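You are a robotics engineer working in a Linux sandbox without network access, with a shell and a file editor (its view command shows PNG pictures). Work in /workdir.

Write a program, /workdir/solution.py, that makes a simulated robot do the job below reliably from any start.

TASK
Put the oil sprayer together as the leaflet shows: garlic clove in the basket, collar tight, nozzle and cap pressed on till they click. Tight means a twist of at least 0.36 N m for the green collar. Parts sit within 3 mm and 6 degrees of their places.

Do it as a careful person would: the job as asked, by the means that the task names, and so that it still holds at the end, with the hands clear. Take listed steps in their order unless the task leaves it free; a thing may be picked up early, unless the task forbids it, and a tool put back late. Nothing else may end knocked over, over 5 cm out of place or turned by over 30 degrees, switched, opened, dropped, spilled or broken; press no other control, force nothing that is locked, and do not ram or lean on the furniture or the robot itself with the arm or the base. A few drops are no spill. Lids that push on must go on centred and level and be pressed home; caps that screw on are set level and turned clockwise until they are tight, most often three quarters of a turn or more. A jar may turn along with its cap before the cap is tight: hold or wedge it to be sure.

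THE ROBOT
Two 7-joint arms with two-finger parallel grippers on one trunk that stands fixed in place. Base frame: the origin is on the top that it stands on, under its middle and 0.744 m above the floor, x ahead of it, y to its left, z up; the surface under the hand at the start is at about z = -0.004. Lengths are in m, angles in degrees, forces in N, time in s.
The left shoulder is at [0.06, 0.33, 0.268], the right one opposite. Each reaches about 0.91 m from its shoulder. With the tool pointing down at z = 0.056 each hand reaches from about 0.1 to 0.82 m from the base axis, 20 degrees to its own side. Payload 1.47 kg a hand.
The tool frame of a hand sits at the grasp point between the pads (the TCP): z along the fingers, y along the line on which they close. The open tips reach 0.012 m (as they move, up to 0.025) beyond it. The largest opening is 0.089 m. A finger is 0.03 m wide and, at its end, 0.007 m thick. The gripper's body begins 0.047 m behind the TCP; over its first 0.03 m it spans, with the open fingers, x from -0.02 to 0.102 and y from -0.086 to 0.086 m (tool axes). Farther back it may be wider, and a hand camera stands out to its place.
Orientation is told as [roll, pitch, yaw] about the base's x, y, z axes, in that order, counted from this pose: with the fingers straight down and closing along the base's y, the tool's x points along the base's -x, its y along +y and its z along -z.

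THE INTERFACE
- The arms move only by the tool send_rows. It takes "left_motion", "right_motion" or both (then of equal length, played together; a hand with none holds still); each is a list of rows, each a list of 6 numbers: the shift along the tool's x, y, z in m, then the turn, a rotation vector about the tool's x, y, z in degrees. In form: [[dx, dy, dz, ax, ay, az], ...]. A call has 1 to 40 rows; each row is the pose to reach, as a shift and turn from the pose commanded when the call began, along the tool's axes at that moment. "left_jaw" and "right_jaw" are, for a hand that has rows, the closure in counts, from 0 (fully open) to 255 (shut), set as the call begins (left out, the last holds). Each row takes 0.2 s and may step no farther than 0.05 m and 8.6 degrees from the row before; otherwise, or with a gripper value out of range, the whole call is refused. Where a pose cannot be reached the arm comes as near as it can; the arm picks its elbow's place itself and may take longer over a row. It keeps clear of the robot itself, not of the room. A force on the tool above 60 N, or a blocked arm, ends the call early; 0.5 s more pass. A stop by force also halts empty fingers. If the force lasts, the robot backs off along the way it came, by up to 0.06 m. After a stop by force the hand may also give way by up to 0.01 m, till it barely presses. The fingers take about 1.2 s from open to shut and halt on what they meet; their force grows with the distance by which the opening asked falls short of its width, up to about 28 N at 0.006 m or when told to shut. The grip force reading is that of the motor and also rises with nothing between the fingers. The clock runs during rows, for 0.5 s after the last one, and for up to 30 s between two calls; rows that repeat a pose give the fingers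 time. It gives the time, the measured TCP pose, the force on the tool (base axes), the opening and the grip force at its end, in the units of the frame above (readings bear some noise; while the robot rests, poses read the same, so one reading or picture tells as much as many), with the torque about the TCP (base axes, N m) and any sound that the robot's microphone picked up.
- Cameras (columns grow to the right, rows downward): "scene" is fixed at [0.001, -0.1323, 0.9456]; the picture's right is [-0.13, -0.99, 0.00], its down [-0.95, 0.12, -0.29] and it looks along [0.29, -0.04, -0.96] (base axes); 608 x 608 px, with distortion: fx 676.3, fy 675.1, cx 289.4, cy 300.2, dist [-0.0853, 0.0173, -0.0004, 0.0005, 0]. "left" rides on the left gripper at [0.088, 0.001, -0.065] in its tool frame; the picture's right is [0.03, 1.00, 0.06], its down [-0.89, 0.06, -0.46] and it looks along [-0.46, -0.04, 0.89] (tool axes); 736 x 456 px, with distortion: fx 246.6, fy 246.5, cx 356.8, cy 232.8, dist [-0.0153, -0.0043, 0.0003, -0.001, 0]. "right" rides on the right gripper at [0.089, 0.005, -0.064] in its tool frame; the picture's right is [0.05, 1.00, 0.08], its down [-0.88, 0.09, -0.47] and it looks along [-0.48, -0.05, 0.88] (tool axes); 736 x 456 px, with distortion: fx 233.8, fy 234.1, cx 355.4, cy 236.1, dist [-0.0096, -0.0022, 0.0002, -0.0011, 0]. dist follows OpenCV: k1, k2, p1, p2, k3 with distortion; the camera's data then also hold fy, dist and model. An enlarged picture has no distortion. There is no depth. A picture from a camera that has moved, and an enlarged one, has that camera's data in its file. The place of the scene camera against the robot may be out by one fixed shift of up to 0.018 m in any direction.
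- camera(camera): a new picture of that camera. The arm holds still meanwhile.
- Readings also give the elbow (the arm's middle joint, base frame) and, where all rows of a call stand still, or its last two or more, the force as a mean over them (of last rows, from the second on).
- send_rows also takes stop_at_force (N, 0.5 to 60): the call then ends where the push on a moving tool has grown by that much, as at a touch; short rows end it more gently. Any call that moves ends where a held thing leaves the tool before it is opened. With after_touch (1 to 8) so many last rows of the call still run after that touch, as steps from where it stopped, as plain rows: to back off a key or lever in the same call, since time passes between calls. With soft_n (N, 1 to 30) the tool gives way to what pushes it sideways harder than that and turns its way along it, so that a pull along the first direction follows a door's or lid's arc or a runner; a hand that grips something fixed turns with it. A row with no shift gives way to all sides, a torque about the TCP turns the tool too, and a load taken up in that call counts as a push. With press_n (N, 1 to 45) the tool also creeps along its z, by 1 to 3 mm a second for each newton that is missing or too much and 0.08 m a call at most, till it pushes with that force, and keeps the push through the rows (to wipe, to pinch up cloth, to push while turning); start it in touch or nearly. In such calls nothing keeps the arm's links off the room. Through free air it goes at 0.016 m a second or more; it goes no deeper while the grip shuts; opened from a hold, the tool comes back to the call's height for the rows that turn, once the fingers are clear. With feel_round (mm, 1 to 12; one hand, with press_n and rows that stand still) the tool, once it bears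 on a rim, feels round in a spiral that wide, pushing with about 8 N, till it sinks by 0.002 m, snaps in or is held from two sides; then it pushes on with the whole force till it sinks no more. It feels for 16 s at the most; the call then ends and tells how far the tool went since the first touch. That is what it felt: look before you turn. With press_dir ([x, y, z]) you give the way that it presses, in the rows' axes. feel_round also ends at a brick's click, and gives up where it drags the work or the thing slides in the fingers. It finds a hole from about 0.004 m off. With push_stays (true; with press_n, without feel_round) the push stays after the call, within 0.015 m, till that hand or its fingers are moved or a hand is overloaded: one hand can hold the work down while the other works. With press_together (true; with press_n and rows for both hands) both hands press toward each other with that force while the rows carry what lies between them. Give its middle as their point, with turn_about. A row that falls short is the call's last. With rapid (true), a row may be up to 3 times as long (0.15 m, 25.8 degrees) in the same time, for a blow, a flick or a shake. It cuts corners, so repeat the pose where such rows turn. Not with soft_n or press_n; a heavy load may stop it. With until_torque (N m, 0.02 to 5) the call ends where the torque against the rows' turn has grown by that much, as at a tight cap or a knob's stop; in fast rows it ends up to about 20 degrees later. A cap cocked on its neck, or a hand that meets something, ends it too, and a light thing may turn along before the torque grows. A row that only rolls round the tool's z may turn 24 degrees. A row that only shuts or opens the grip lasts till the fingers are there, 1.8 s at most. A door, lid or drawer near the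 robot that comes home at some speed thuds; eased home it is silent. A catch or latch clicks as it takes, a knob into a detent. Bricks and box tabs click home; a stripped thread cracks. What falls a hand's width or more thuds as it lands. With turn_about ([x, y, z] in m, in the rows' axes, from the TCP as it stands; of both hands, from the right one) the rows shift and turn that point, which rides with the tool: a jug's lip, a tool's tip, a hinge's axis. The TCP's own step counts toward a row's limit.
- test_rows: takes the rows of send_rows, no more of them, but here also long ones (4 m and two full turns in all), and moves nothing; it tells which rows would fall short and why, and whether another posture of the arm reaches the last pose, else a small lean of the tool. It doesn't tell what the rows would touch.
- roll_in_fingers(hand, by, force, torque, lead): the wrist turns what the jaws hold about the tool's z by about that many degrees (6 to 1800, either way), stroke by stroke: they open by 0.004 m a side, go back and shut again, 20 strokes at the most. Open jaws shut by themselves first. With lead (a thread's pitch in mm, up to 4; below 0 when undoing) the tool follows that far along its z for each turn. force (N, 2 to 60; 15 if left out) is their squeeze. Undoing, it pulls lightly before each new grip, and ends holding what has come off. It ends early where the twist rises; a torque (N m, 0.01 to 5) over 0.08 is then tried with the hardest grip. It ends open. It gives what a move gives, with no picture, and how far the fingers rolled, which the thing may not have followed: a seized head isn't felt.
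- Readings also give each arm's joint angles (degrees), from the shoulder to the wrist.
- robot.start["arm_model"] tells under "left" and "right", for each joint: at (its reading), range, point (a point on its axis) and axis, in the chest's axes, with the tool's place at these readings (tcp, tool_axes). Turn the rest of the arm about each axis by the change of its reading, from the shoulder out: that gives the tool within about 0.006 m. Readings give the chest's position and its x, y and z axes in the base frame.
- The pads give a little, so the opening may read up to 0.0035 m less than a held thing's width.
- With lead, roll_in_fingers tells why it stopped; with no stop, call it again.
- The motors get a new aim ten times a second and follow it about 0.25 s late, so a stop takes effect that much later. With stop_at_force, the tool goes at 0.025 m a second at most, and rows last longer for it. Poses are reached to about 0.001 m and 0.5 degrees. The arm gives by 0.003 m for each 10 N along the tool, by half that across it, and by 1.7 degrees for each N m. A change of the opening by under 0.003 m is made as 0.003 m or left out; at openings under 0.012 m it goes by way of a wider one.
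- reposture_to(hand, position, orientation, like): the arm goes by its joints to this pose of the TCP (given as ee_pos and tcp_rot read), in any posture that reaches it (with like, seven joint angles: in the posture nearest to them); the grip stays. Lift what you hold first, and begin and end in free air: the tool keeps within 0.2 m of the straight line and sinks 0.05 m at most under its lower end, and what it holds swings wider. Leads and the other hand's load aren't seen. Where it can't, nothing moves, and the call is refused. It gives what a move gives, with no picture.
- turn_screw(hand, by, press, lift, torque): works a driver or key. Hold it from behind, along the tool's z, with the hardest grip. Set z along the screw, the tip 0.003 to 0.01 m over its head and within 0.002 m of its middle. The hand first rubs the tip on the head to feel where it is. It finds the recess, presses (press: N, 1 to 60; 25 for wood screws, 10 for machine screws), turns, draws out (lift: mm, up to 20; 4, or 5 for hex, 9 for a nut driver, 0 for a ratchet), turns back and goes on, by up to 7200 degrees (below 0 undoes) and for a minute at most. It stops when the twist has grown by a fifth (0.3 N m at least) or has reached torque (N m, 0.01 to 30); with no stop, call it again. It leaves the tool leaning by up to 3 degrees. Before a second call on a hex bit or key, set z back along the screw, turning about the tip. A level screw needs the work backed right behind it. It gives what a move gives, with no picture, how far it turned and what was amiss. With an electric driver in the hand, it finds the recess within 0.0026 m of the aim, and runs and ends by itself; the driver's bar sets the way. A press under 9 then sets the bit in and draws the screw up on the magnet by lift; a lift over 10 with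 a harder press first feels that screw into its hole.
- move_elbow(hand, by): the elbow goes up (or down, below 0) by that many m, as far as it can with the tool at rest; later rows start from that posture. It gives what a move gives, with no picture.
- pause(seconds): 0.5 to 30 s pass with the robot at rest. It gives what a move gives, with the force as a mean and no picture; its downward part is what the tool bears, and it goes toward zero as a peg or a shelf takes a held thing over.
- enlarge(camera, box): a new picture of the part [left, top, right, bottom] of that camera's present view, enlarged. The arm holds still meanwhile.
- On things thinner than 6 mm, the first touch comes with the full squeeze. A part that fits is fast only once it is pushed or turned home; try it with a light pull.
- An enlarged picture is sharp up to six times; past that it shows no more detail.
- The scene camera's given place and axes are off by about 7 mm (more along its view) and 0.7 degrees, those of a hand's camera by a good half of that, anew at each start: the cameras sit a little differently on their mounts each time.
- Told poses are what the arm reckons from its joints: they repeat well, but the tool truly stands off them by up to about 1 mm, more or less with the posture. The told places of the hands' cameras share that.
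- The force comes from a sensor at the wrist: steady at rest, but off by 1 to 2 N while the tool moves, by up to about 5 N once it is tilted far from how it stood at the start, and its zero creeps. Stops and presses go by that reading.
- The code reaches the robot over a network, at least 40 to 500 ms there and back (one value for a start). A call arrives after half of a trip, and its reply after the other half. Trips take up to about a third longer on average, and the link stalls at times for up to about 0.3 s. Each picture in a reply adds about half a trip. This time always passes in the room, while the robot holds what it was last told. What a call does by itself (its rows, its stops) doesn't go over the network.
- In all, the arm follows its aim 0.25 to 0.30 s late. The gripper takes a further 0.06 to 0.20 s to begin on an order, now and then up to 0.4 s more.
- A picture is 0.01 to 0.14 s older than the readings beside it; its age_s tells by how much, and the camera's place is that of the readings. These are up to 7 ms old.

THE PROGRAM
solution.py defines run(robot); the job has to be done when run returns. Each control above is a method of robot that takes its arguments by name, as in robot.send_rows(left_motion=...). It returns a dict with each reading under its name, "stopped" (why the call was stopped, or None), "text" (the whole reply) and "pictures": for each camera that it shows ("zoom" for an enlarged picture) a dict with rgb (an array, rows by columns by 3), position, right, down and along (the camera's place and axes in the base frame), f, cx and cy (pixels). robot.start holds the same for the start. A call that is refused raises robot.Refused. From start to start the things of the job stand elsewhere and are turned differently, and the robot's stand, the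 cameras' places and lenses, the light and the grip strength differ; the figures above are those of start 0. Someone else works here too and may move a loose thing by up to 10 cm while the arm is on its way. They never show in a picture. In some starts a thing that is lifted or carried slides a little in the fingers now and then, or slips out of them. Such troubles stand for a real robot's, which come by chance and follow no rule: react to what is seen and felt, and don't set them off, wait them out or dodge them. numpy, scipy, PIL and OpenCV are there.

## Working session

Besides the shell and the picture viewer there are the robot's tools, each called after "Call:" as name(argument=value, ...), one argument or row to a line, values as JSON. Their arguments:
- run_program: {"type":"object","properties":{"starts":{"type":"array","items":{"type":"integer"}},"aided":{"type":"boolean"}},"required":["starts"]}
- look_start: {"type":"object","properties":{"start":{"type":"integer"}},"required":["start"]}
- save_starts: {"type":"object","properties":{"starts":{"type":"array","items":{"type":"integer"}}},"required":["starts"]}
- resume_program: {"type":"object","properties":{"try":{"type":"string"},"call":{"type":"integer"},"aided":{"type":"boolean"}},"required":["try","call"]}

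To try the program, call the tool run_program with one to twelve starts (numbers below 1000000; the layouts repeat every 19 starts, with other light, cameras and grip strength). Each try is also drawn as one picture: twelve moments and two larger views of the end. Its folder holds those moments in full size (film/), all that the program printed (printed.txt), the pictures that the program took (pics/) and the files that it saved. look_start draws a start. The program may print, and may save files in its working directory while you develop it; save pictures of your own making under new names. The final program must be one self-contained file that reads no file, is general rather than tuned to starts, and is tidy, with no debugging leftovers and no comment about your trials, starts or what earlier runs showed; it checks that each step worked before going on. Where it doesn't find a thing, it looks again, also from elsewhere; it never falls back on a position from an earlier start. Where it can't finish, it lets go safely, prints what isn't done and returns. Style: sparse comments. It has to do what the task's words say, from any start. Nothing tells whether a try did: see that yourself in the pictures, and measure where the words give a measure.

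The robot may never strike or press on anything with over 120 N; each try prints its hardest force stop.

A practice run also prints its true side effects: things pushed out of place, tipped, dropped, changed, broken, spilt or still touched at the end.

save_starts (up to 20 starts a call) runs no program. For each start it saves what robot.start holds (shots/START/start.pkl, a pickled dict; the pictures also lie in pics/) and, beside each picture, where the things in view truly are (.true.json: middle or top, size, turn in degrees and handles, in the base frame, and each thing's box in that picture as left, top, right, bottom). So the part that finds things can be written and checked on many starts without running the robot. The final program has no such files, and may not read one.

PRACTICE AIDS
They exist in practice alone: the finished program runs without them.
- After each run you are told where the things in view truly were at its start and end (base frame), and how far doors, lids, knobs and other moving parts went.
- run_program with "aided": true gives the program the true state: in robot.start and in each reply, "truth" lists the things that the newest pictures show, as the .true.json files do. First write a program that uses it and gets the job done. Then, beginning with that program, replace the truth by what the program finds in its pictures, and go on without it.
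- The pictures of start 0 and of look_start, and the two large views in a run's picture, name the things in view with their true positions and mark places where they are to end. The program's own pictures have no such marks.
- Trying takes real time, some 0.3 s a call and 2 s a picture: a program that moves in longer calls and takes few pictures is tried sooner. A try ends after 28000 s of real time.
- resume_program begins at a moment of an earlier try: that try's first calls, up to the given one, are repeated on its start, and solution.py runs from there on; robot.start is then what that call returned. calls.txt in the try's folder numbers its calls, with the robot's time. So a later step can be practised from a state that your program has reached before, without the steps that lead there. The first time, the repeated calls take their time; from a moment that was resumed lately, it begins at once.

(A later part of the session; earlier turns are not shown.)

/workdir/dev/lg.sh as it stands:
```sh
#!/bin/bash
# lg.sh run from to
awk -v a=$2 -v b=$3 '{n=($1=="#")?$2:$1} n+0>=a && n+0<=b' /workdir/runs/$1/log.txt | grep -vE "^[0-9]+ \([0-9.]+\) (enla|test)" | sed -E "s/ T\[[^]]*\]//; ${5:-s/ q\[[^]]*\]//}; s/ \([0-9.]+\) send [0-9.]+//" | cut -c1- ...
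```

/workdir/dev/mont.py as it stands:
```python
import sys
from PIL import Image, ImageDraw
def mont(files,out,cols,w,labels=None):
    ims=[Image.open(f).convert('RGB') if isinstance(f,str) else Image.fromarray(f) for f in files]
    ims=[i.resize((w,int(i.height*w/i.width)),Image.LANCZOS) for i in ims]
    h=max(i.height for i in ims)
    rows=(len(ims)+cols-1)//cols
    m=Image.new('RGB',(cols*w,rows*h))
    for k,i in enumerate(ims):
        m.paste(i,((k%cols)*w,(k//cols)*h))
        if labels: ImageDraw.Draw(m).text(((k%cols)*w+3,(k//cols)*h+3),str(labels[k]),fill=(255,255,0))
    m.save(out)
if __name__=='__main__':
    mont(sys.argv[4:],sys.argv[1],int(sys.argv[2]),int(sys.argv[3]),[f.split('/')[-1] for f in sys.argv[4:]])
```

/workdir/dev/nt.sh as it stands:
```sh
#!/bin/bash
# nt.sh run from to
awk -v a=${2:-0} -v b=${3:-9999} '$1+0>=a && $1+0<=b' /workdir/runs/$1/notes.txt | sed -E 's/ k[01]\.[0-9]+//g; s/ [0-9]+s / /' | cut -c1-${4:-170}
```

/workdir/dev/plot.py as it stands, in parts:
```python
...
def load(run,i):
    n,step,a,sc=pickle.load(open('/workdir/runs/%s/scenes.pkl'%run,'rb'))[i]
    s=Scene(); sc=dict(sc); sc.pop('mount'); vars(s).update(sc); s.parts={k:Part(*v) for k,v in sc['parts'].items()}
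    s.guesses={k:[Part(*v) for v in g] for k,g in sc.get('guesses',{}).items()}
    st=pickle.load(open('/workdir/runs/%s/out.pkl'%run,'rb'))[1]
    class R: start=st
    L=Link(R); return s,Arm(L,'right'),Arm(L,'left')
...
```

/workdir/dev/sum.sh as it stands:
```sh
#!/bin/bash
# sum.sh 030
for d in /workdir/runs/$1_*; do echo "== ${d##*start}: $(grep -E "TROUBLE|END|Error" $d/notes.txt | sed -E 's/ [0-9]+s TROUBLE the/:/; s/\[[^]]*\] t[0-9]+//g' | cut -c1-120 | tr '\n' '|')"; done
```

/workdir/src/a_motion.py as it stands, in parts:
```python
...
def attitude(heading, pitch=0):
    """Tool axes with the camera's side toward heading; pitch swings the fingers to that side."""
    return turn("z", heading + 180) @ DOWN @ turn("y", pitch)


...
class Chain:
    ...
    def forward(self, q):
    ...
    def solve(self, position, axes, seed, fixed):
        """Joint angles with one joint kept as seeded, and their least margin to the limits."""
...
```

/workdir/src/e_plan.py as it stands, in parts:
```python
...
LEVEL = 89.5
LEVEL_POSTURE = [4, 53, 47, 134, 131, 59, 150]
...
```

```bash
cd /workdir && dev/sum.sh 032; for s in 84 94; do grep -n -i "above 60\|force on the tool\|overload" runs/032_start$s/log.txt | cut -c1-260; done; grep -h END runs/032_*/notes.txt | cut -c1-250
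```

```text
== 82: 319 1614s END bas clo sea pum col noz cap ['snap'] 608.0|
== 83: 144: collar is no longer where it was|205: left hand met something on its way|387 1898s END bas clo sea pum col noz cap ['snap'] 857.0|
== 84: 317 1689s END bas clo sea pum col noz cap ['snap'] 654.1|
== 85: 38: part slipped out of the fingers|188: collar is no longer where it was|410 1768s END bas clo sea pum col noz cap ['snap'] 753.2|
== 86: 136: collar is no longer where it was|345 1575s END bas clo sea pum col noz cap ['snap'] 728.1|
== 87: 243 1094s END bas clo sea pum col noz cap ['snap'] 436.4|
== 88: 282 1275s END bas clo sea pum col noz cap ['snap'] 525.2|
== 89: 366 1810s END bas clo sea pum col noz cap ['snap'] 717.7|
== 90: 290 1638s END bas clo sea pum col noz cap ['snap'] 587.3|
== 94: 230: nozzle is no longer where it was|344 1367s END bas clo sea pum col noz cap ['snap'] 633.5|
== 95: 295 1403s END bas clo sea pum col noz cap ['snap'] 594.0|
== 96: 263: cap is no longer where it was|324 1527s END bas clo sea pum col noz cap ['snap'] 678.2|
370:284 (6.0) send 596.1 r [279.1 -397.2 200.2] [0.2 1.4 159.7] F[-0.7 0.3 0.5] T[-0.03 -0.07 0.02] g0.0 q[-18 -53 1 162 1 69 3] row 1: the force on the tool passed its limit at 60 N (the readings are from after the stop) {'heard': 'snap'} nozzle 281 -398 167 
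392:307 (4.9) send 579.8 r [400.3 -397.7 186.9] [-0.1 1.7 160.2] F[-1.4 -1.4 1.9] T[0.15 -0.09 0.01] g0.0 q[11 -24 -21 146 -10 55 17] row 1: the force on the tool passed its limit at 60 N (the readings are from after the stop) {'heard': 'snap'} nozzle 404 -399
319 1614s END bas[1.0 0.0 -0.9] t0 clo[0.0 1.0 -1.9] t60 sea[1.0 -1.0 -1.0] t0 pum[1.0 0.0 -1.3] t0 col[0.0 0.0 -1.1] t0 noz[1.0 0.0 -1.2] t1 cap[0.0 0.0 -0.9] t0 ['snap'] 608.0
387 1898s END bas[0.0 0.0 -0.1] t0 clo[-1.0 2.0 1.9] t0 sea[1.0 0.0 -1.0] t0 pum[0.0 1.0 -0.7] t0 col[0.0 0.0 -0.9] t0 noz[0.0 1.0 -0.6] t1 cap[0.0 0.0 -0.1] t0 ['snap'] 857.0
317 1689s END bas[0.0 0.0 -0.1] t0 clo[1.0 3.0 1.8] t180 sea[0.0 0.0 -0.8] t0 pum[0.0 1.0 -0.6] t0 col[0.0 0.0 -0.2] t0 noz[0.0 1.0 -0.6] t2 cap[0.0 0.0 -0.1] t0 ['snap'] 654.1
410 1768s END bas[0.0 0.0 0.4] t0 clo[-1.0 -1.0 -1.6] t120 sea[0.0 0.0 -0.1] t0 pum[0.0 0.0 0.2] t0 col[0.0 0.0 -0.3] t0 noz[0.0 0.0 -0.7] t1 cap[0.0 0.0 0.4] t0 ['snap'] 753.2
345 1575s END bas[1.0 0.0 -0.3] t0 clo[0.0 -2.0 -1.2] t120 sea[0.0 0.0 -0.2] t0 pum[0.0 0.0 -0.6] t0 col[0.0 0.0 -0.5] t0 noz[0.0 0.0 0.1] t0 cap[0.0 0.0 -0.2] t0 ['snap'] 728.1
243 1094s END bas[0.0 0.0 0.5] t0 clo[0.0 -1.0 1.5] t0 sea[1.0 1.0 -0.1] t0 pum[1.0 0.0 -0.1] t0 col[0.0 0.0 -0.3] t0 noz[1.0 0.0 -0.4] t0 cap[0.0 0.0 -0.5] t0 ['snap'] 436.4
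282 1275s END bas[0.0 1.0 -0.6] t0 clo[0.0 3.0 -1.7] t60 sea[0.0 1.0 -0.9] t0 pum[0.0 1.0 -0.6] t0 col[0.0 0.0 -0.6] t0 noz[0.0 1.0 -0.6] t0 cap[0.0 0.0 -0.6] t0 ['snap'] 525.2
366 1810s END bas[-1.0 0.0 -0.4] t0 clo[0.0 -3.0 -1.4] t60 sea[-1.0 0.0 0.1] t0 pum[-1.0 0.0 -0.2] t0 col[0.0 0.0 -0.7] t0 noz[-1.0 0.0 -0.1] t0 cap[0.0 0.0 -0.4] t0 ['snap'] 717.7
290 1638s END bas[0.0 0.0 -0.2] t0 clo[1.0 0.0 1.7] t0 sea[0.0 0.0 0.1] t0 pum[0.0 0.0 0.5] t0 col[0.0 0.0 0.2] t0 noz[0.0 0.0 0.1] t0 cap[0.0 0.0 0.7] t0 ['snap'] 587.3
344 1367s END bas[0.0 0.0 0.0] t0 clo[1.0 2.0 2.0] t0 sea[0.0 0.0 0.0] t0 pum[0.0 0.0 0.0] t0 col[0.0 0.0 0.0] t0 noz[0.0 0.0 -0.4] t2 cap[0.0 0.0 0.0] t0 ['snap'] 633.5
295 1403s END bas[0.0 1.0 0.0] t0 clo[1.0 1.0 -2.0] t60 sea[0.0 1.0 -1.0] t0 pum[0.0 1.0 -1.0] t0 col[0.0 0.0 -1.0] t0 noz[0.0 1.0 -0.4] t0 cap[0.0 0.0 0.0] t0 ['snap'] 594.0
324 1527s END bas[0.0 1.0 -0.2] t0 clo[-1.0 -1.0 1.9] t0 sea[0.0 1.0 -0.2] t0 pum[0.0 1.0 0.1] t0 col[0.0 0.0 0.4] t0 noz[0.0 1.0 0.3] t1 cap[0.0 0.0 -0.1] t0 ['snap'] 678.2
```

```bash
cd /workdir && dev/nt.sh 032_start83 130 260; dev/lg.sh 032_start83 198 212 220 's/x//'
```

```text
131 confirm seal tilt 0.0 (0) err[0.1 -0.3 -0.3] 0.7204
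132 held pump tilt 0.2 (0) err[-0.7 -0.1 0.2] 0.4514 moved[-0.4 0.0 -0.8]
134 lowered pump tilt 0.2 (0) err[-0.0 0.0 -0.1] 6.726e-05 (0, 0)
138 inspect pump tilt 1.0 (0) err[-1.0 0.0 0.2] 0.5382 moved[0.5 0.4 0.1]
138 STEP install collar
141 grip 0.025 [228.1 -587.0 21.8] h-60 p0 g64 s0 D
142 confirm collar tilt 0.0 (0) err[-0.4 -0.7 -0.7] 0.5399
144 confirm collar tilt 0.0 (0) err[-68.0 4.3 -0.7] -0.1816
144 TROUBLE the collar is no longer where it was
173 SURVEY table -0.0076 k 1.005 true -0.0080 1.008 missing []
173 STEP install collar
180 examine collar tilt 0.1 (0) err[-0.3 0.7 -0.4] 0.5241
182 grip 0.025 [267.3 -649.8 21.8] h-60 p0 g64 s0 D
183 confirm collar tilt 0.1 (0) err[-0.3 -0.3 -0.4] 0.5195
185 confirm collar tilt 0.1 (0) err[-0.4 -0.4 -0.4] 0.5047
187 carry 0.025 [219.5 -160.6 142.8] h40 p0 g63 s0
192 confirm pump tilt 0.0 (0) err[0.1 0.2 0.8] 0.5781
193 held collar tilt 0.3 (0) err[0.1 -0.2 -0.3] 0.4974 moved[0.1 0.1 0.3]
195 lowered collar tilt 0.2 (1) err[0.4 -0.2 0.4] -0.0002338 (0, 0)
199 inspect collar tilt 0.5 (0) err[-0.5 0.2 -1.0] 0.4665 moved[0.3 -0.7 -1.7]
199 STEP tighten
199 hold Hold(merit=np.float64(-0.005200000000000003), clearance=np.float64(-0.0017000000000000001), position=array([ 0.2198, -0.1502,  0.0782]), heading=-80)
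205 TROUBLE the left hand met something on its way
239 SURVEY table -0.0076 k 1.005 true -0.0080 1.008 missing []
239 STEP tighten
239 hold Hold(merit=np.float64(0.0184525172680368), clearance=np.float64(0.002905997629290724), position=array([ 0.219 , -0.1503,  0.0789]), heading=-70)
250 confirm collar tilt 0.0 (0) err[-0.7 0.6 -1.1] 0.4383
255 stroke 83.7 False False
259 stroke 167.5 False False
198 r [220.5 -160.5 188.6] [0.1 0.1 -140.0] F[-0.3 0.1 0.0] g63.7 q[35 -50 11 162 9 68 -2]   collar 222 -160 124 y-62.0 t0
# 199 inspect collar k1.005 tilt 0.5 (0) err[-0.5 0.2 -1.0] 0.4665 moved[0.3 -0.7 -1.7]
# 199 STEP tighten
# 199 hold Hold(merit=np.float64(-0.005200000000000003), clearance=np.float64(-0.0017000000000000001), position=array([ 0.2198, -0.1502,  0.0782]), heading=-80)
200 r [220.3 -160.5 300.7] [0.1 0.1 -140.0] F[-0.4 -0.1 0.2] g63.7 q[33 -51 9 144 7 86 -2]   collar 222 -160 124 y-62.0 t0
201 r [320.3 -529.9 299.2] [0.1 0.2 90.1] F[-0.3 0.0 0.2] g63.7 q[-21 -30 -13 133 -7 77 59]   collar 222 -160 124 y-62.0 t0
202 l [329.9 249.6 360.0] [0.0 0.0 0.0] F[-0.3 -0.4 -0.5] g88.8 q[51 -42 -21 128 -14 92 -146]   collar 222 -160 124 y-62.0 t0
203 (3.3) repo 478.4 l [369.0 203.7 253.8] [61.9 -7.6 140.2] F[-0.4 -0.5 -0.7] g88.8 q[-59 11 57 119 32 102 -41] stopped (left hand): the arm was blocked {'the left wrist leant on something, up to 47 N': '', 'hardest pre
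204 l [219.1 -150.7 219.5] [3.0 89.6 102.9] F[-0.2 -0.2 -1.0] g88.8 q[7 55 60 154 -19 -79 -45]  {'hardest press of base, trunk or arm so far': '47 N'} collar 222 -160 124 y-62.0 t0
205 l [219.6 -149.3 117.0] [-5.9 89.5 94.1] F[-0.1 0.0 -0.7] g88.8 q[16 72 44 144 -33 -85 -50] row 4 (left hand): the arm was blocked (forearm on something outside) {'the left forearm leant on something, up to 27 N': '',
# 205 TROUBLE the left hand met something on its way
206 r [320.1 -529.6 300.2] [0.1 0.2 90.1] F[-0.3 -0.2 0.2] g63.7 q[-21 -31 -13 133 -7 77 59]  {'the left forearm leant on something, up to 10 N': '', 'hardest press of base, trunk or arm so far': '47 N'} collar 222 -160 
207 l [219.6 -149.3 117.0] [-6.0 89.5 94.1] F[-0.1 0.0 -0.8] g88.8 q[16 72 44 144 -33 -85 -50]  {'the left forearm leant on something, up to 10 N': '', 'hardest press of base, trunk or arm so far': '47 N'} collar 222 -16
208 l [220.0 -149.3 220.0] [-5.6 89.5 94.4] F[0.1 -0.1 -1.0] g88.8 q[8 54 59 154 -19 -80 -44]  {'the left forearm leant on something, up to 10 N': '', 'hardest press of base, trunk or arm so far': '47 N'} collar 222 -160
209 l [318.9 79.8 299.8] [1.0 89.4 91.1] F[-0.2 0.0 -0.7] g88.8 q[-59 25 59 152 -98 -69 16]  {'hardest press of base, trunk or arm so far': '47 N'} collar 222 -160 124 y-62.0 t0
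210 (2.8) repo 500.4 l [329.9 250.0 359.7] [0.0 0.0 0.1] F[-0.1 -0.7 -0.2] g88.8 q[50 -42 -21 128 -14 92 -147]  {'hardest press of base, trunk or arm so far': '47 N'} collar 222 -160 124 y-62.0 t0
211 l [329.9 420.8 360.3] [-0.1 0.0 0.1] F[-0.2 -0.4 -0.3] g88.8 q[44 -53 -35 126 -28 100 -164]  {'hardest press of base, trunk or arm so far': '47 N'} collar 222 -160 124 y-62.0 t0
212 r [319.1 -530.0 379.8] [0.1 0.2 90.1] F[-0.2 0.0 0.2] g63.7 q[-21 -29 -12 118 -6 90 59]  {'hardest press of base, trunk or arm so far': '47 N'} collar 222 -160 124 y-62.0 t0
```

```bash
cd /workdir && dev/lg.sh 032_start84 258 290 200; dev/lg.sh 032_start94 284 310 200
```

```text
258 r [280.5 -579.4 222.5] [-0.4 0.1 130.2] F[-0.4 0.8 0.0] g17.3   nozzle 281 -579 203 y157.0 t0
259 r [282.2 -398.7 221.6] [0.3 0.2 159.7] F[-0.2 0.2 0.0] g17.3   nozzle 282 -399 201 y-173.0 t1
260 r [254.3 -388.8 222.0] [0.3 0.2 159.7] F[-0.1 0.7 -0.1] g17.3   nozzle 255 -389 202 y-173.0 t1
# 261 confirm pump k1.075 tilt 0.0 (0) err[-0.3 -0.0 0.9] 0.4403
# 262 held nozzle k1.070 tilt 1.4 (1) err[-0.6 -0.2 -0.7] 0.4815 moved[0.1 0.0 -0.2]
263 r [282.0 -398.7 203.4] [0.3 0.2 159.7] F[-0.3 0.7 0.1] g17.3   nozzle 282 -399 183 y-173.0 t1
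264 r [282.1 -398.3 196.9] [0.3 0.2 159.7] F[-1.0 0.5 2.1] g17.3 row 4: touch  nozzle 282 -398 176 y-174.0 t2
# 264 lowered nozzle k1.070 tilt 1.4 (2) err[0.3 -0.3 0.2] 0.009979 (0, 0)
265 r [281.9 -398.8 195.5] [0.2 0.4 159.7] F[-1.4 2.2 7.6] g17.3   nozzle 282 -399 175 y-174.0 t2
266 r [282.1 -398.1 194.5] [0.4 0.6 159.7] F[-2.8 0.8 12.9] g17.3   nozzle 282 -398 174 y-174.0 t2
267 r [281.9 -398.3 192.8] [0.1 0.9 159.7] F[-0.8 0.6 16.8] g17.3   nozzle 282 -398 173 y-174.0 t2
268 r [281.8 -398.2 189.2] [0.1 1.1 159.7] F[-0.5 -0.1 18.4] g17.3   nozzle 282 -398 172 y-177.0 t3
269 r [281.7 -398.4 188.9] [0.0 1.3 159.7] F[-1.3 2.2 25.0] g17.3   nozzle 282 -399 172 y-177.0 t2
270 r [280.6 -397.7 181.7] [0.1 1.3 159.7] F[1.6 -2.2 19.9] g16.8   nozzle 282 -398 172 y-177.0 t0
# 270 push [ 1.9 -2.9 19.8] [-0.0015  0.0006 -0.0152]
271 r [279.2 -397.8 181.6] [0.1 0.3 159.7] F[0.0 1.2 3.9] g16.8   nozzle 280 -398 172 y-177.0 t1
272 r [281.0 -397.6 182.3] [0.1 0.1 159.7] F[-1.3 0.7 0.9] g16.8   nozzle 282 -398 172 y-177.0 t2
273 r [280.9 -397.9 182.3] [0.1 0.1 159.7] F[-0.2 0.5 -0.1] g18.4   nozzle 281 -398 172 y-177.0 t1
274 r [280.9 -397.9 182.3] [0.1 0.1 159.7] F[-0.2 0.4 -0.2] g28.3   nozzle 281 -398 172 y-177.0 t1
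275 r [280.8 -398.0 231.8] [0.1 0.1 159.7] F[-0.2 0.4 -0.1] g28.3   nozzle 281 -398 172 y-177.0 t1
# 276 inspect nozzle k1.075 tilt 0.3 (1) err[-1.6 -0.0 -2.8] 0.436 moved[-2.5 0.6 2.9]
277 r [279.9 -397.4 230.7] [0.1 0.1 159.7] F[-0.3 0.5 0.0] g0.0   nozzle 281 -398 172 y-177.0 t1
278 r [279.1 -396.9 215.9] [0.1 0.1 159.7] F[-0.4 0.3 -0.1] g0.0   nozzle 281 -398 172 y-177.0 t1
279 r [280.0 -397.3 205.9] [0.1 0.1 159.7] F[-0.4 0.8 0.8] g0.0 row 6: touch  nozzle 281 -398 172 y-177.0 t0
280 r [279.8 -397.7 205.9] [0.0 0.4 159.7] F[-0.6 2.2 7.5] g0.0   nozzle 281 -399 172 y-177.0 t0
281 r [280.2 -397.1 205.8] [0.1 0.6 159.7] F[-3.5 0.8 16.7] g0.0   nozzle 282 -398 172 y-177.0 t1
282 r [279.8 -397.0 205.4] [0.1 1.0 159.7] F[-2.3 1.1 22.5] g0.0   nozzle 282 -398 172 y-177.0 t1
283 r [279.5 -397.4 204.6] [0.0 1.3 159.7] F[-2.5 2.4 28.2] g0.0   nozzle 282 -398 171 y-177.0 t1
284 r [279.1 -397.2 200.2] [0.2 1.4 159.7] F[-0.7 0.3 0.5] g0.0 row 1: the force on the tool passed its limit at 60 N (the readings are from after the stop) {'heard': 'snap'} nozzle 281 -398 167 y-177
# 284 push [-0.3  0.   0.6] [-0.0009  0.0001 -0.0057]
285 r [278.9 -396.9 219.9] [0.1 1.5 159.7] F[-0.3 0.6 -0.3] g0.0   nozzle 281 -398 167 y-177.0 t2
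286 r [279.2 -397.0 239.8] [0.1 1.5 159.7] F[-0.4 0.6 0.2] g49.9   nozzle 281 -398 167 y-177.0 t2
# 287 inspect nozzle k1.075 tilt 2.0 (2) err[-0.1 -0.4 -1.9] 0.5106 moved[-1.5 0.3 -1.2]
# 287 STEP install cap
288 r [348.5 -411.7 230.2] [0.0 -17.2 140.0] F[-0.5 0.4 0.0] g56.9   cap 345 -408 20 y-28.0 t0
# 289 grip 0.005572 [349.7 -411.9 34.7] h-40 p-17 g57 s0 D
# 290 confirm cap k1.068 tilt 0.0 (0) err[-0.7 0.1 -1.7] 0.5806
284 r [404.4 -399.2 182.0] [-0.2 0.2 160.1] F[-0.4 -1.5 7.2] g15.8   nozzle 405 -400 162 y89.0 t0
285 r [404.9 -399.2 181.1] [-0.2 0.3 160.1] F[-3.0 -1.5 14.3] g15.8   nozzle 405 -400 161 y89.0 t0
286 r [404.6 -399.2 180.8] [-0.3 0.5 160.1] F[-4.2 -0.3 21.7] g15.8   nozzle 405 -400 161 y89.0 t0
287 r [404.7 -399.5 179.2] [-0.3 0.9 160.0] F[-2.9 -2.1 25.6] g15.8   nozzle 406 -400 159 y90.0 t2
288 r [405.1 -399.5 177.5] [-0.4 1.3 160.0] F[-0.9 -2.5 28.7] g15.8   nozzle 406 -400 159 y91.0 t5
289 r [405.1 -399.6 176.8] [-0.5 1.6 160.1] F[-1.5 -1.3 35.2] g15.8   nozzle 406 -400 159 y91.0 t5
290 r [404.5 -399.2 170.5] [-0.6 1.7 160.1] F[2.4 -1.0 30.7] g15.5   nozzle 406 -400 159 y92.0 t5
# 290 push [ 2.9  0.3 30.5] [-0.0002  0.     -0.0121]
291 r [401.6 -399.0 170.5] [-0.2 0.2 160.1] F[-0.1 -2.2 5.6] g15.5   nozzle 402 -399 159 y92.0 t7
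292 r [401.9 -398.2 171.2] [-0.1 -0.1 160.1] F[-1.4 -2.0 2.1] g15.5   nozzle 403 -399 159 y92.0 t7
293 r [403.2 -399.3 171.8] [-0.1 -0.2 160.2] F[-1.1 -0.9 -0.3] g15.5   nozzle 404 -400 160 y92.0 t7
294 r [404.1 -398.7 171.7] [-0.1 -0.2 160.1] F[-0.7 -1.1 0.5] g17.2   nozzle 403 -399 160 y92.0 t5
295 r [404.1 -398.7 171.7] [-0.1 -0.2 160.2] F[-0.7 -1.1 0.5] g27.1   nozzle 403 -399 160 y92.0 t5
296 r [403.5 -399.2 222.2] [-0.1 -0.2 160.1] F[-0.5 -1.0 0.3] g27.1   nozzle 403 -399 160 y92.0 t5
# 297 inspect nozzle k1.001 tilt 2.6 (5) err[-3.1 0.2 -4.8] 0.3833 moved[-4.3 -0.8 0.2]
298 r [403.5 -399.0 229.8] [-0.1 -0.2 160.1] F[-0.6 -1.1 0.2] g27.1   nozzle 403 -399 160 y92.0 t5
299 r [400.2 -397.8 229.8] [0.0 0.3 160.1] F[-0.8 -1.2 0.2] g0.0   nozzle 403 -399 160 y92.0 t5
300 r [400.7 -398.0 202.1] [0.0 0.3 160.1] F[-0.6 -0.9 0.4] g0.0   nozzle 403 -399 160 y92.0 t5
301 r [401.1 -397.9 193.0] [0.0 0.3 160.1] F[-0.5 -1.3 0.9] g0.0 row 5: touch  nozzle 403 -399 160 y92.0 t4
302 r [401.2 -397.7 192.9] [0.0 0.5 160.1] F[-2.1 -1.5 7.9] g0.0   nozzle 403 -399 160 y92.0 t4
303 r [400.8 -397.8 192.7] [0.0 0.6 160.1] F[-2.7 -1.3 14.8] g0.0   nozzle 403 -399 160 y92.0 t3
304 r [401.5 -397.8 192.1] [0.0 0.9 160.1] F[-3.7 0.1 22.2] g0.0   nozzle 404 -399 160 y92.0 t1
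305 r [401.3 -397.7 191.7] [-0.1 1.3 160.1] F[-3.6 -1.1 28.2] g0.0   nozzle 404 -399 159 y92.0 t1
306 r [401.3 -398.0 191.0] [-0.2 1.6 160.2] F[-3.8 -1.0 34.3] g0.0   nozzle 404 -399 159 y92.0 t0
307 r [400.3 -397.7 186.9] [-0.1 1.7 160.2] F[-1.4 -1.4 1.9] g0.0 row 1: the force on the tool passed its limit at 60 N (the readings are from after the stop) {'heard': 'snap'} nozzle 404 -399 154 y92
# 307 push [-0.8 -0.5  1.5] [-0.0008  0.0002 -0.0061]
308 r [400.7 -397.7 206.5] [-0.2 1.8 160.2] F[-0.4 -1.2 0.2] g0.0   nozzle 404 -399 154 y92.0 t2
309 r [400.4 -398.0 226.4] [-0.2 1.7 160.2] F[-0.6 -1.3 0.2] g50.2   nozzle 404 -399 154 y92.0 t2
# 310 inspect nozzle k1.001 tilt 1.7 (2) err[-0.6 0.3 -0.8] 0.4274 moved[-1.4 -0.4 -1.7]
# 310 STEP install cap
```

```bash
cd /workdir && grep -l "leant" runs/03[0-2]_*/log.txt runs/02[5-9]_*/log.txt; grep -h "leant" runs/030_*/log.txt runs/032_*/log.txt | cut -c1-330 | head; grep -h " repo " runs/032_start82/log.txt runs/032_start84/log.txt | cut -c1-220; grep -A4 "# 239 hold" runs/032_start83/log.txt | cut -c1-220
```

```text
runs/032_start83/log.txt
runs/025_start44/log.txt
203 (3.3) repo 478.4 l [369.0 203.7 253.8] [61.9 -7.6 140.2] F[-0.4 -0.5 -0.7] T[-0.02 0.05 0.01] g88.8 q[-59 11 57 119 32 102 -41] stopped (left hand): the arm was blocked {'the left wrist leant on something, up to 47 N': '', 'hardest press of base, trunk or arm so far': '47 N', 'stopped (left hand)': 'the arm was blocked; the 
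205 (4.2) send 488.7 l [219.6 -149.3 117.0] [-5.9 89.5 94.1] F[-0.1 0.0 -0.7] T[-0.09 -0.01 0.02] g88.8 q[16 72 44 144 -33 -85 -50] row 4 (left hand): the arm was blocked (forearm on something outside) {'the left forearm leant on something, up to 27 N': '', 'hardest press of base, trunk or arm so far': '47 N'} collar 222 -160 12
206 (1.0) send 490.1 r [320.1 -529.6 300.2] [0.1 0.2 90.1] F[-0.3 -0.2 0.2] T[0.01 -0.04 -0.01] g63.7 q[-21 -31 -13 133 -7 77 59]  {'the left forearm leant on something, up to 10 N': '', 'hardest press of base, trunk or arm so far': '47 N'} collar 222 -160 124 y-62.0 t0
207 (0.8) send 491.2 l [219.6 -149.3 117.0] [-6.0 89.5 94.1] F[-0.1 0.0 -0.8] T[-0.09 -0.01 0.02] g88.8 q[16 72 44 144 -33 -85 -50]  {'the left forearm leant on something, up to 10 N': '', 'hardest press of base, trunk or arm so far': '47 N'} collar 222 -160 124 y-62.0 t0
208 (1.6) send 493.1 l [220.0 -149.3 220.0] [-5.6 89.5 94.4] F[0.1 -0.1 -1.0] T[-0.13 -0.02 0.00] g88.8 q[8 54 59 154 -19 -80 -44]  {'the left forearm leant on something, up to 10 N': '', 'hardest press of base, trunk or arm so far': '47 N'} collar 222 -160 124 y-62.0 t0
3 (1.8) repo 7.7 r [310.0 -550.0 360.2] [0.1 -0.1 90.0] F[0.3 0.3 -0.3] T[-0.05 0.04 0.00] g88.8 q[-40 -28 -1 121 -1 86 49]   basket 395 -58 45 y-47.0 t0
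136 (4.8) repo 276.8 l [279.9 0.4 299.7] [12.7 89.5 102.9] F[0.5 -0.6 -0.1] T[-0.02 -0.01 -0.09] g88.8 q[-66 86 109 150 145 -8 144]   collar 206 -139 121 y96.0 t0
3 (2.1) repo 7.9 r [310.4 -549.7 359.6] [-0.1 0.2 90.2] F[0.1 -0.3 0.2] T[0.04 0.02 0.00] g88.8 q[-39 -28 -2 122 -1 86 50]   basket 383 -330 56 y-113.0 t0
176 (5.9) repo 365.9 l [280.0 -0.1 300.3] [19.5 89.4 109.5] F[1.4 -1.2 0.2] T[0.01 0.02 -0.22] g88.8 q[-66 86 108 149 149 -8 138]   collar 282 -399 142 y-170.0 t0
# 239 hold Hold(merit=np.float64(0.0184525172680368), clearance=np.float64(0.002905997629290724), position=array([ 0.219 , -0.1503,  0.0789]), heading=-70)
240 (8.2) send 563.1 r [350.4 -140.8 379.6] [-0.1 25.2 90.1] F[-0.2 -0.3 0.0] T[0.00 -0.03 0.00] g88.3 q[-38 -36 60 105 6 101 106]  {'hardest press of base, trunk or arm so far': '47 N'} collar 222 -160 124 y-62.0 t0
241 (1.6) repo 565.4 r [309.2 -550.2 359.3] [0.0 0.0 89.9] F[-0.3 0.0 0.3] T[-0.02 -0.06 0.00] g88.3 q[-41 -28 -0 122 -0 86 49]  {'hardest press of base, trunk or arm so far': '47 N'} collar 222 -160 124 y-62.0 t0
242 (0.9) send 566.9 r [320.4 -529.0 300.9] [0.0 -0.1 90.0] F[0.0 -0.3 0.3] T[0.02 -0.02 -0.01] g88.3 q[-40 -30 2 132 1 77 52]  {'hardest press of base, trunk or arm so far': '47 N'} collar 222 -160 124 y-62.0 t0
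243 (1.7) send 569.0 l [330.0 249.2 359.9] [0.0 0.0 0.1] F[0.1 0.0 -0.1] T[0.02 0.02 0.01] g88.8 q[51 -42 -22 128 -14 92 -146]  {'hardest press of base, trunk or arm so far': '47 N'} collar 222 -160 124 y-62.0 t0
```

```bash
cd /workdir && cat dev/data.py dev/plot.py; ls runs/032_start83/film | head -20; grep -n "^20[0-5] " runs/032_start83/calls.txt | cut -c1-250
```

```text
import pickle,glob,json,os,sys,numpy as np,cv2
sys.path.insert(0,'/workdir/src')
np.set_printoptions(precision=4,suppress=True,linewidth=200)
from mont import mont
RUNS={int(d.split('start')[1]):d for d in sorted(glob.glob('/workdir/runs/01[456]_*'))}
def load(s,tags=None):
    d=RUNS[s] if isinstance(s,int) else '/workdir/runs/'+s
    shots,start,c0=pickle.load(open(d+'/out.pkl','rb')); out=[]
    for q,f in zip(shots,sorted(glob.glob(d+'/pics/*zoom.png'))):
        if tags and not any(t in q['tag'] for t in tags): continue
        q['pic']['rgb']=cv2.imread(f)[...,::-1].copy(); out.append(q)
    return out,start,c0
def view(q,mount=np.zeros(6)):
    from b_view import View
    v=View(q['pic'],q['p'],q['R'],q['gap'],mount); v.truth=q['truth']; v.tag=q['tag']; return v
def foot(t): return np.r_[t['centre'][:2],t['foot_top_z'][0]]
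def survey(s):
    from b_view import calibrate
    S,st,c0=load(s,['survey']); V=[view(q) for q in S]; f=f'/workdir/dev/cache/{s}.pkl'
    if not os.path.exists(f):
        m,P=calibrate(V); pickle.dump((m,P,[v.offset for v in V]),open(f,'wb'))
    m,P,o=pickle.load(open(f,'rb'))
    for v,x in zip(V,o): v.correct(x)
    return V,m,P,S[-1]['truth']
def kz(T):
    return np.mean([T['bottle']['size'][2]/.118,T['basket']['size'][2]/.107]),np.mean([T[n]['foot_top_z'][0] for n in ('bottle','basket','seal','collar','cap','nozzle')])
def draw(v,parts,img=None,up=1,others=()):
    img=cv2.resize(v.rgb,None,fx=up,fy=up,interpolation=cv2.INTER_CUBIC) if img is None else img
    for p in parts:
        P,D,W=p.outline(v.origin,max(.001,5/up/v.pixels_per_m(p.middle)),[o for o in others if o is not p]); m=v.shows(P)
        for q,w in zip((v.project(P[m])+.5)*up-.5,W[m]): cv2.circle(img,(int(q[0]*16),int(q[1]*16)),14,(255,0,255) if w>W.max()*.9 else (0,255,255),-1,cv2.LINE_AA,4)
    return img
def scene(s,fresh=False):
    from d_scene import Scene
    V,m,P,T=survey(s); f=f'/workdir/dev/cache/scene{s}.pkl'
    if fresh or not os.path.exists(f):
        sc=Scene(); sc.survey(V,P); pickle.dump(sc,open(f,'wb'))
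    return pickle.load(open(f,'rb')),V,m,T
def shots(run,tag):
    return load(run,[tag])[0]
def surveys(run):
    """list of (views, mount, features, truth) for each survey in a dev run"""
    from b_view import calibrate
    S=load(run,['survey'])[0]; return [S[i:i+13] for i in range(0,len(S)-12,13)]
def calibrated(run,i=0):
    from b_view import calibrate
    d='/workdir/runs/'+run; shots_=pickle.load(open(d+'/out.pkl','rb'))[0]; files=sorted(glob.glob(d+'/pics/*zoom.png'))
    S=[(q,f) for q,f in zip(shots_,files) if 'survey' in q['tag']][13*i:13*i+13]
    for q,f in S: q['pic']['rgb']=cv2.imread(f)[...,::-1].copy()
    V=[view(q) for q,_ in S]; f=f'/workdir/dev/cache/{run}_{i}.pkl'
    if not os.path.exists(f):
        m,P=calibrate(V); pickle.dump((m,P,[v.offset for v in V]),open(f,'wb'))
    m,P,o=pickle.load(open(f,'rb'))
    for v,x in zip(V,o): v.correct(x)
    return V,m,P,S[-1][0]['truth']
def dumped(run,i=0):
    from d_scene import Scene,Part
    n,step,a,d=pickle.load(open('/workdir/runs/'+run+'/scenes.pkl','rb'))[i]
    sc=Scene(); vars(sc).update(d); sc.parts={k:Part(*v) for k,v in d['parts'].items()}; return sc
import sys,pickle; sys.path[:0]=['/workdir/src','/workdir/dev']
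from f_job import *
def load(run,i):
    n,step,a,sc=pickle.load(open('/workdir/runs/%s/scenes.pkl'%run,'rb'))[i]
    s=Scene(); sc=dict(sc); sc.pop('mount'); vars(s).update(sc); s.parts={k:Part(*v) for k,v in sc['parts'].items()}
    s.guesses={k:[Part(*v) for v in g] for k,g in sc.get('guesses',{}).items()}
    st=pickle.load(open('/workdir/runs/%s/out.pkl'%run,'rb'))[1]
    class R: start=st
    L=Link(R); return s,Arm(L,'right'),Arm(L,'left')
def draw(s,marks=(),k=700):
    im=np.full((int(.65*k),int(1.15*k),3),255,np.uint8); px=lambda p:(int((0.32-p[1])*k),int((0.66-p[0])*k))
    for c,col in ((s.fixtures,0),(s.felt,2),(np.vstack([p.skin(.005) for p in s.parts.values()]),1)):
        for p in c[np.argsort(c[:,2])]:
            v=int(np.clip(200-(p[2]-s.table)*1500,0,200)); cv2.circle(im,px(p),1,[(v,v,v),(v,180,v),(0,0,255)][col],-1)
    for n,p in s.parts.items(): cv2.putText(im,n[:3],px(p.middle),0,.35,(200,0,0))
    for m in marks: cv2.circle(im,px(m),3,(0,0,255),1)
    return im
def refreshed(run):
    import os,data
    s,r,l=load(run,0); f='/workdir/dev/cache/fix_%s.pkl'%run
    if not os.path.exists(f):
        V,m,P,T=data.calibrated(run,0); tops=raised_edges(V,s.table)
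        for part in s.parts.values(): tops=tops[cKDTree(part.skin(0.003)[:, :2]).query(tops[:, :2])[0] > 0.008]
        tops[tops[:, 2] > s.table + 0.07, 2] += 0.02
        pickle.dump(np.vstack([columns(np.vstack([tops, robot_posts()]), s.table),leaflet_faces(P, s.table)]),open(f,'wb'))
    s.fixtures=pickle.load(open(f,'rb')); return s,r,l
00_0s.png
01_26s.png
02_52s.png
03_116s.png
04_152s.png
05_196s.png
06_245s.png
07_311s.png
08_406s.png
09_567s.png
10_700s.png
11_857s.png
200:200 466.4 s send_rows
201:201 471.1 s send_rows
202:202 473.2 s send_rows
203:203 478.4 s reposture_to
204:204 483.4 s send_rows
205:205 488.7 s send_rows
```

```bash
cd /workdir && cat > /tmp/fk.py <<'E'
import sys; sys.path[:0]=['/workdir/dev']
from plot import *
np.set_printoptions(precision=3,suppress=True,linewidth=200)
s,r,l=load('032_start83',0)
print(l.chain.low,l.chain.high)
for q in ([51,-42,-21,128,-14,92,-146],[-59,11,57,119,32,102,-41],[-66,86,109,150,145,-8,144],[16,72,44,144,-33,-85,-50]):
    at,tool,P,A=l.chain.forward(np.array(q,float)); print(q,'tcp',at,'elbow',P[3],'j5',P[4],'j6',P[5],'j7',P[6],'cam',at+tool@[.1,0,-.07])
ready, level = np.array([0.28, 0, 0.3]), attitude(-90, LEVEL)
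print(l.chain.solve(ready, level, LEVEL_POSTURE, 6))
f=s.fixtures; m=(abs(f[:,1]-.2)<.01)&(f[:,0]>.38); print(f[m][::4][:12])
E
python /tmp/fk.py; grep -h " repo .* l " runs/03[02]_*/log.txt | grep -v "50 -4[0-9]" | sed -E 's/F\[.*q\[/q[/' | cut -c1-110; grep -h -A3 "^136 .*repo" runs/032_start82/log.txt | cut -c1-160
```

```text
[-175. -116. -175.   -3. -175.  -95. -175.] [175. 118. 175. 181. 175. 178. 175.]
[51, -42, -21, 128, -14, 92, -146] tcp [0.327 0.246 0.359] elbow [-0.026  0.466  0.519] j5 [0.264 0.288 0.606] j6 [0.264 0.288 0.606] j7 [0.327 0.246 0.509] cam [0.227 0.247 0.429]
[-59, 11, 57, 119, 32, 102, -41] tcp [0.367 0.203 0.251] elbow [0.141 0.379 0.55 ] j5 [0.466 0.372 0.419] j6 [0.466 0.372 0.419] j7 [0.46  0.297 0.322] cam [0.486 0.183 0.27 ]
[-66, 86, 109, 150, 145, -8, 144] tcp [ 0.276 -0.002  0.301] elbow [0.224 0.576 0.306] j5 [0.323 0.244 0.365] j6 [0.323 0.244 0.365] j7 [0.277 0.148 0.303] cam [0.277 0.067 0.402]
[16, 72, 44, 144, -33, -85, -50] tcp [ 0.224 -0.149  0.118] elbow [0.329 0.215 0.323] j5 [0.123 0.083 0.071] j6 [0.123 0.083 0.071] j7 [ 0.197 -0.002  0.119] cam [ 0.21  -0.082  0.219]
(array([-66.529,  86.472, 109.949, 150.773, 139.421,  -8.045, 150.   ]), np.float64(25.0))
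[[ 0.401  0.196 -0.005]
 [ 0.418  0.196  0.032]
 [ 0.437  0.196  0.072]
 [ 0.456  0.196  0.112]
 [ 0.474  0.196  0.152]
 [ 0.493  0.196  0.192]
 [ 0.511  0.196  0.232]
 [ 0.401  0.204 -0.005]
 [ 0.418  0.204  0.032]
 [ 0.437  0.204  0.072]
 [ 0.456  0.204  0.112]
 [ 0.474  0.204  0.152]]
139 (4.0) repo 260.7 l [279.7 0.7 299.7] [4.0 89.3 94.0] q[-66 86 108 149 147 -9 141]   collar 247 -174 132 y-
134 (4.5) repo 266.9 l [279.8 0.2 299.9] [7.6 89.4 97.6] q[-66 86 109 150 143 -8 146]   collar 304 -407 116 y3
138 (4.7) repo 259.5 l [279.4 0.6 300.4] [-13.2 89.3 76.8] q[-67 86 110 150 142 -8 147]   collar 276 -214 133 
136 (4.3) repo 279.3 l [279.8 -0.4 300.2] [4.1 89.5 93.9] q[-66 86 107 149 150 -8 137]   collar 282 -147 129 y
200 (5.3) repo 403.8 l [280.1 0.2 300.2] [-21.3 89.5 68.8] q[-66 86 108 149 148 -8 140]   collar 285 -119 129 
138 (4.4) repo 280.6 l [279.6 0.5 300.8] [11.3 89.3 101.2] q[-66 86 109 150 144 -8 145]   collar 226 -156 121 
130 (4.5) repo 258.7 l [279.9 0.4 299.7] [-5.2 89.7 84.6] q[-66 87 109 150 142 -8 146]   collar 235 -239 119 y
169 (4.3) repo 305.1 l [279.8 0.1 300.1] [4.0 89.3 94.2] q[-66 86 108 150 146 -8 142]   collar 219 -160 134 y3
166 (5.4) repo 323.9 l [279.7 -0.1 300.4] [-26.7 89.6 63.3] q[-66 87 110 151 140 -8 150]   collar 262 -197 130
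263 (5.0) repo 522.2 l [330.2 250.2 359.8] [-0.1 -0.2 0.0] q[49 -42 -21 128 -14 92 -147]   cap 318 -354 15 y-1
136 (4.8) repo 276.8 l [279.9 0.4 299.7] [12.7 89.5 102.9] q[-66 86 109 150 145 -8 144]   collar 206 -139 121 
203 (3.3) repo 478.4 l [369.0 203.7 253.8] [61.9 -7.6 140.2] q[-59 11 57 119 32 102 -41] stopped (left hand): 
244 (4.5) repo 575.9 l [279.6 0.3 300.1] [-3.7 89.6 86.4] q[-66 86 109 150 144 -8 144]  {'hardest press of bas
176 (5.9) repo 365.9 l [280.0 -0.1 300.3] [19.5 89.4 109.5] q[-66 86 108 149 149 -8 138]   collar 282 -399 142
249 (4.2) repo 488.5 l [279.5 -0.2 300.2] [-2.2 89.5 88.0] q[-66 86 108 150 147 -8 141]   collar 206 -138 122 
203 (4.5) repo 451.5 l [279.8 0.3 299.6] [-12.4 89.6 77.7] q[-66 86 108 149 148 -8 139]   collar 283 -260 122 
132 (4.1) repo 242.1 l [279.6 0.1 300.2] [-10.4 89.4 79.5] q[-66 86 108 150 146 -8 142]   collar 272 -326 122 
162 (4.8) repo 302.8 l [280.2 -0.1 299.8] [11.8 89.6 102.0] q[-66 86 109 150 144 -8 144]   collar 302 -381 137
198 (4.7) repo 398.3 l [280.4 0.3 299.8] [-3.3 89.6 86.6] q[-66 87 108 149 147 -8 141]   collar 182 -113 127 y
150 (4.9) repo 310.6 l [279.7 -0.5 300.1] [-0.6 89.4 89.6] q[-66 86 109 150 145 -8 143]   collar 246 -173 132 
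165 (4.6) repo 296.1 l [279.4 0.2 300.1] [-12.4 89.6 77.5] q[-66 87 109 150 144 -8 144]   collar 403 -400 130 
232 (4.2) repo 444.4 l [330.3 250.1 360.0] [0.0 0.0 0.2] q[49 -41 -21 128 -14 92 -147]   nozzle 302 -495 7 y78
166 (4.6) repo 333.7 l [280.2 0.0 300.0] [-3.9 89.6 86.0] q[-66 87 107 149 149 -8 138]   collar 285 -403 129 y
142 (6.2) repo 290.2 l [280.2 0.4 300.5] [13.8 89.4 103.7] q[-66 86 109 150 142 -8 146]   collar 227 -155 121 
136 (4.8) repo 276.8 l [279.9 0.4 299.7] [12.7 89.5 102.9] F[0.5 -0.6 -0.1] T[-0.02 -0.01 -0.09] g88.8 q[-66 86 109 150 145 -8 144]   collar 206 -139 121 y96.0 
137 (1.8) send 278.8 l [207.0 -127.4 220.2] [11.5 89.5 101.5] F[0.2 -0.6 -0.2] T[-0.04 0.00 -0.04] g88.8 q[-37 64 90 151 148 30 140]   collar 206 -139 121 y96.0
138 (4.8) send 285.6 l [207.8 -127.7 77.4] [11.7 89.5 101.7] F[0.4 -0.3 -0.4] T[-0.06 -0.01 -0.07] g88.8 q[-24 75 61 145 126 41 137]   collar 206 -139 121 y96.0
139 (6.4) send 287.4 l [207.7 -128.0 77.5] [9.5 89.5 99.4] F[-0.3 -0.3 -0.3] T[-0.06 -0.01 -0.09] g57.3 q[-24 75 61 144 126 41 137]   collar 208 -139 121 y97.0 
```

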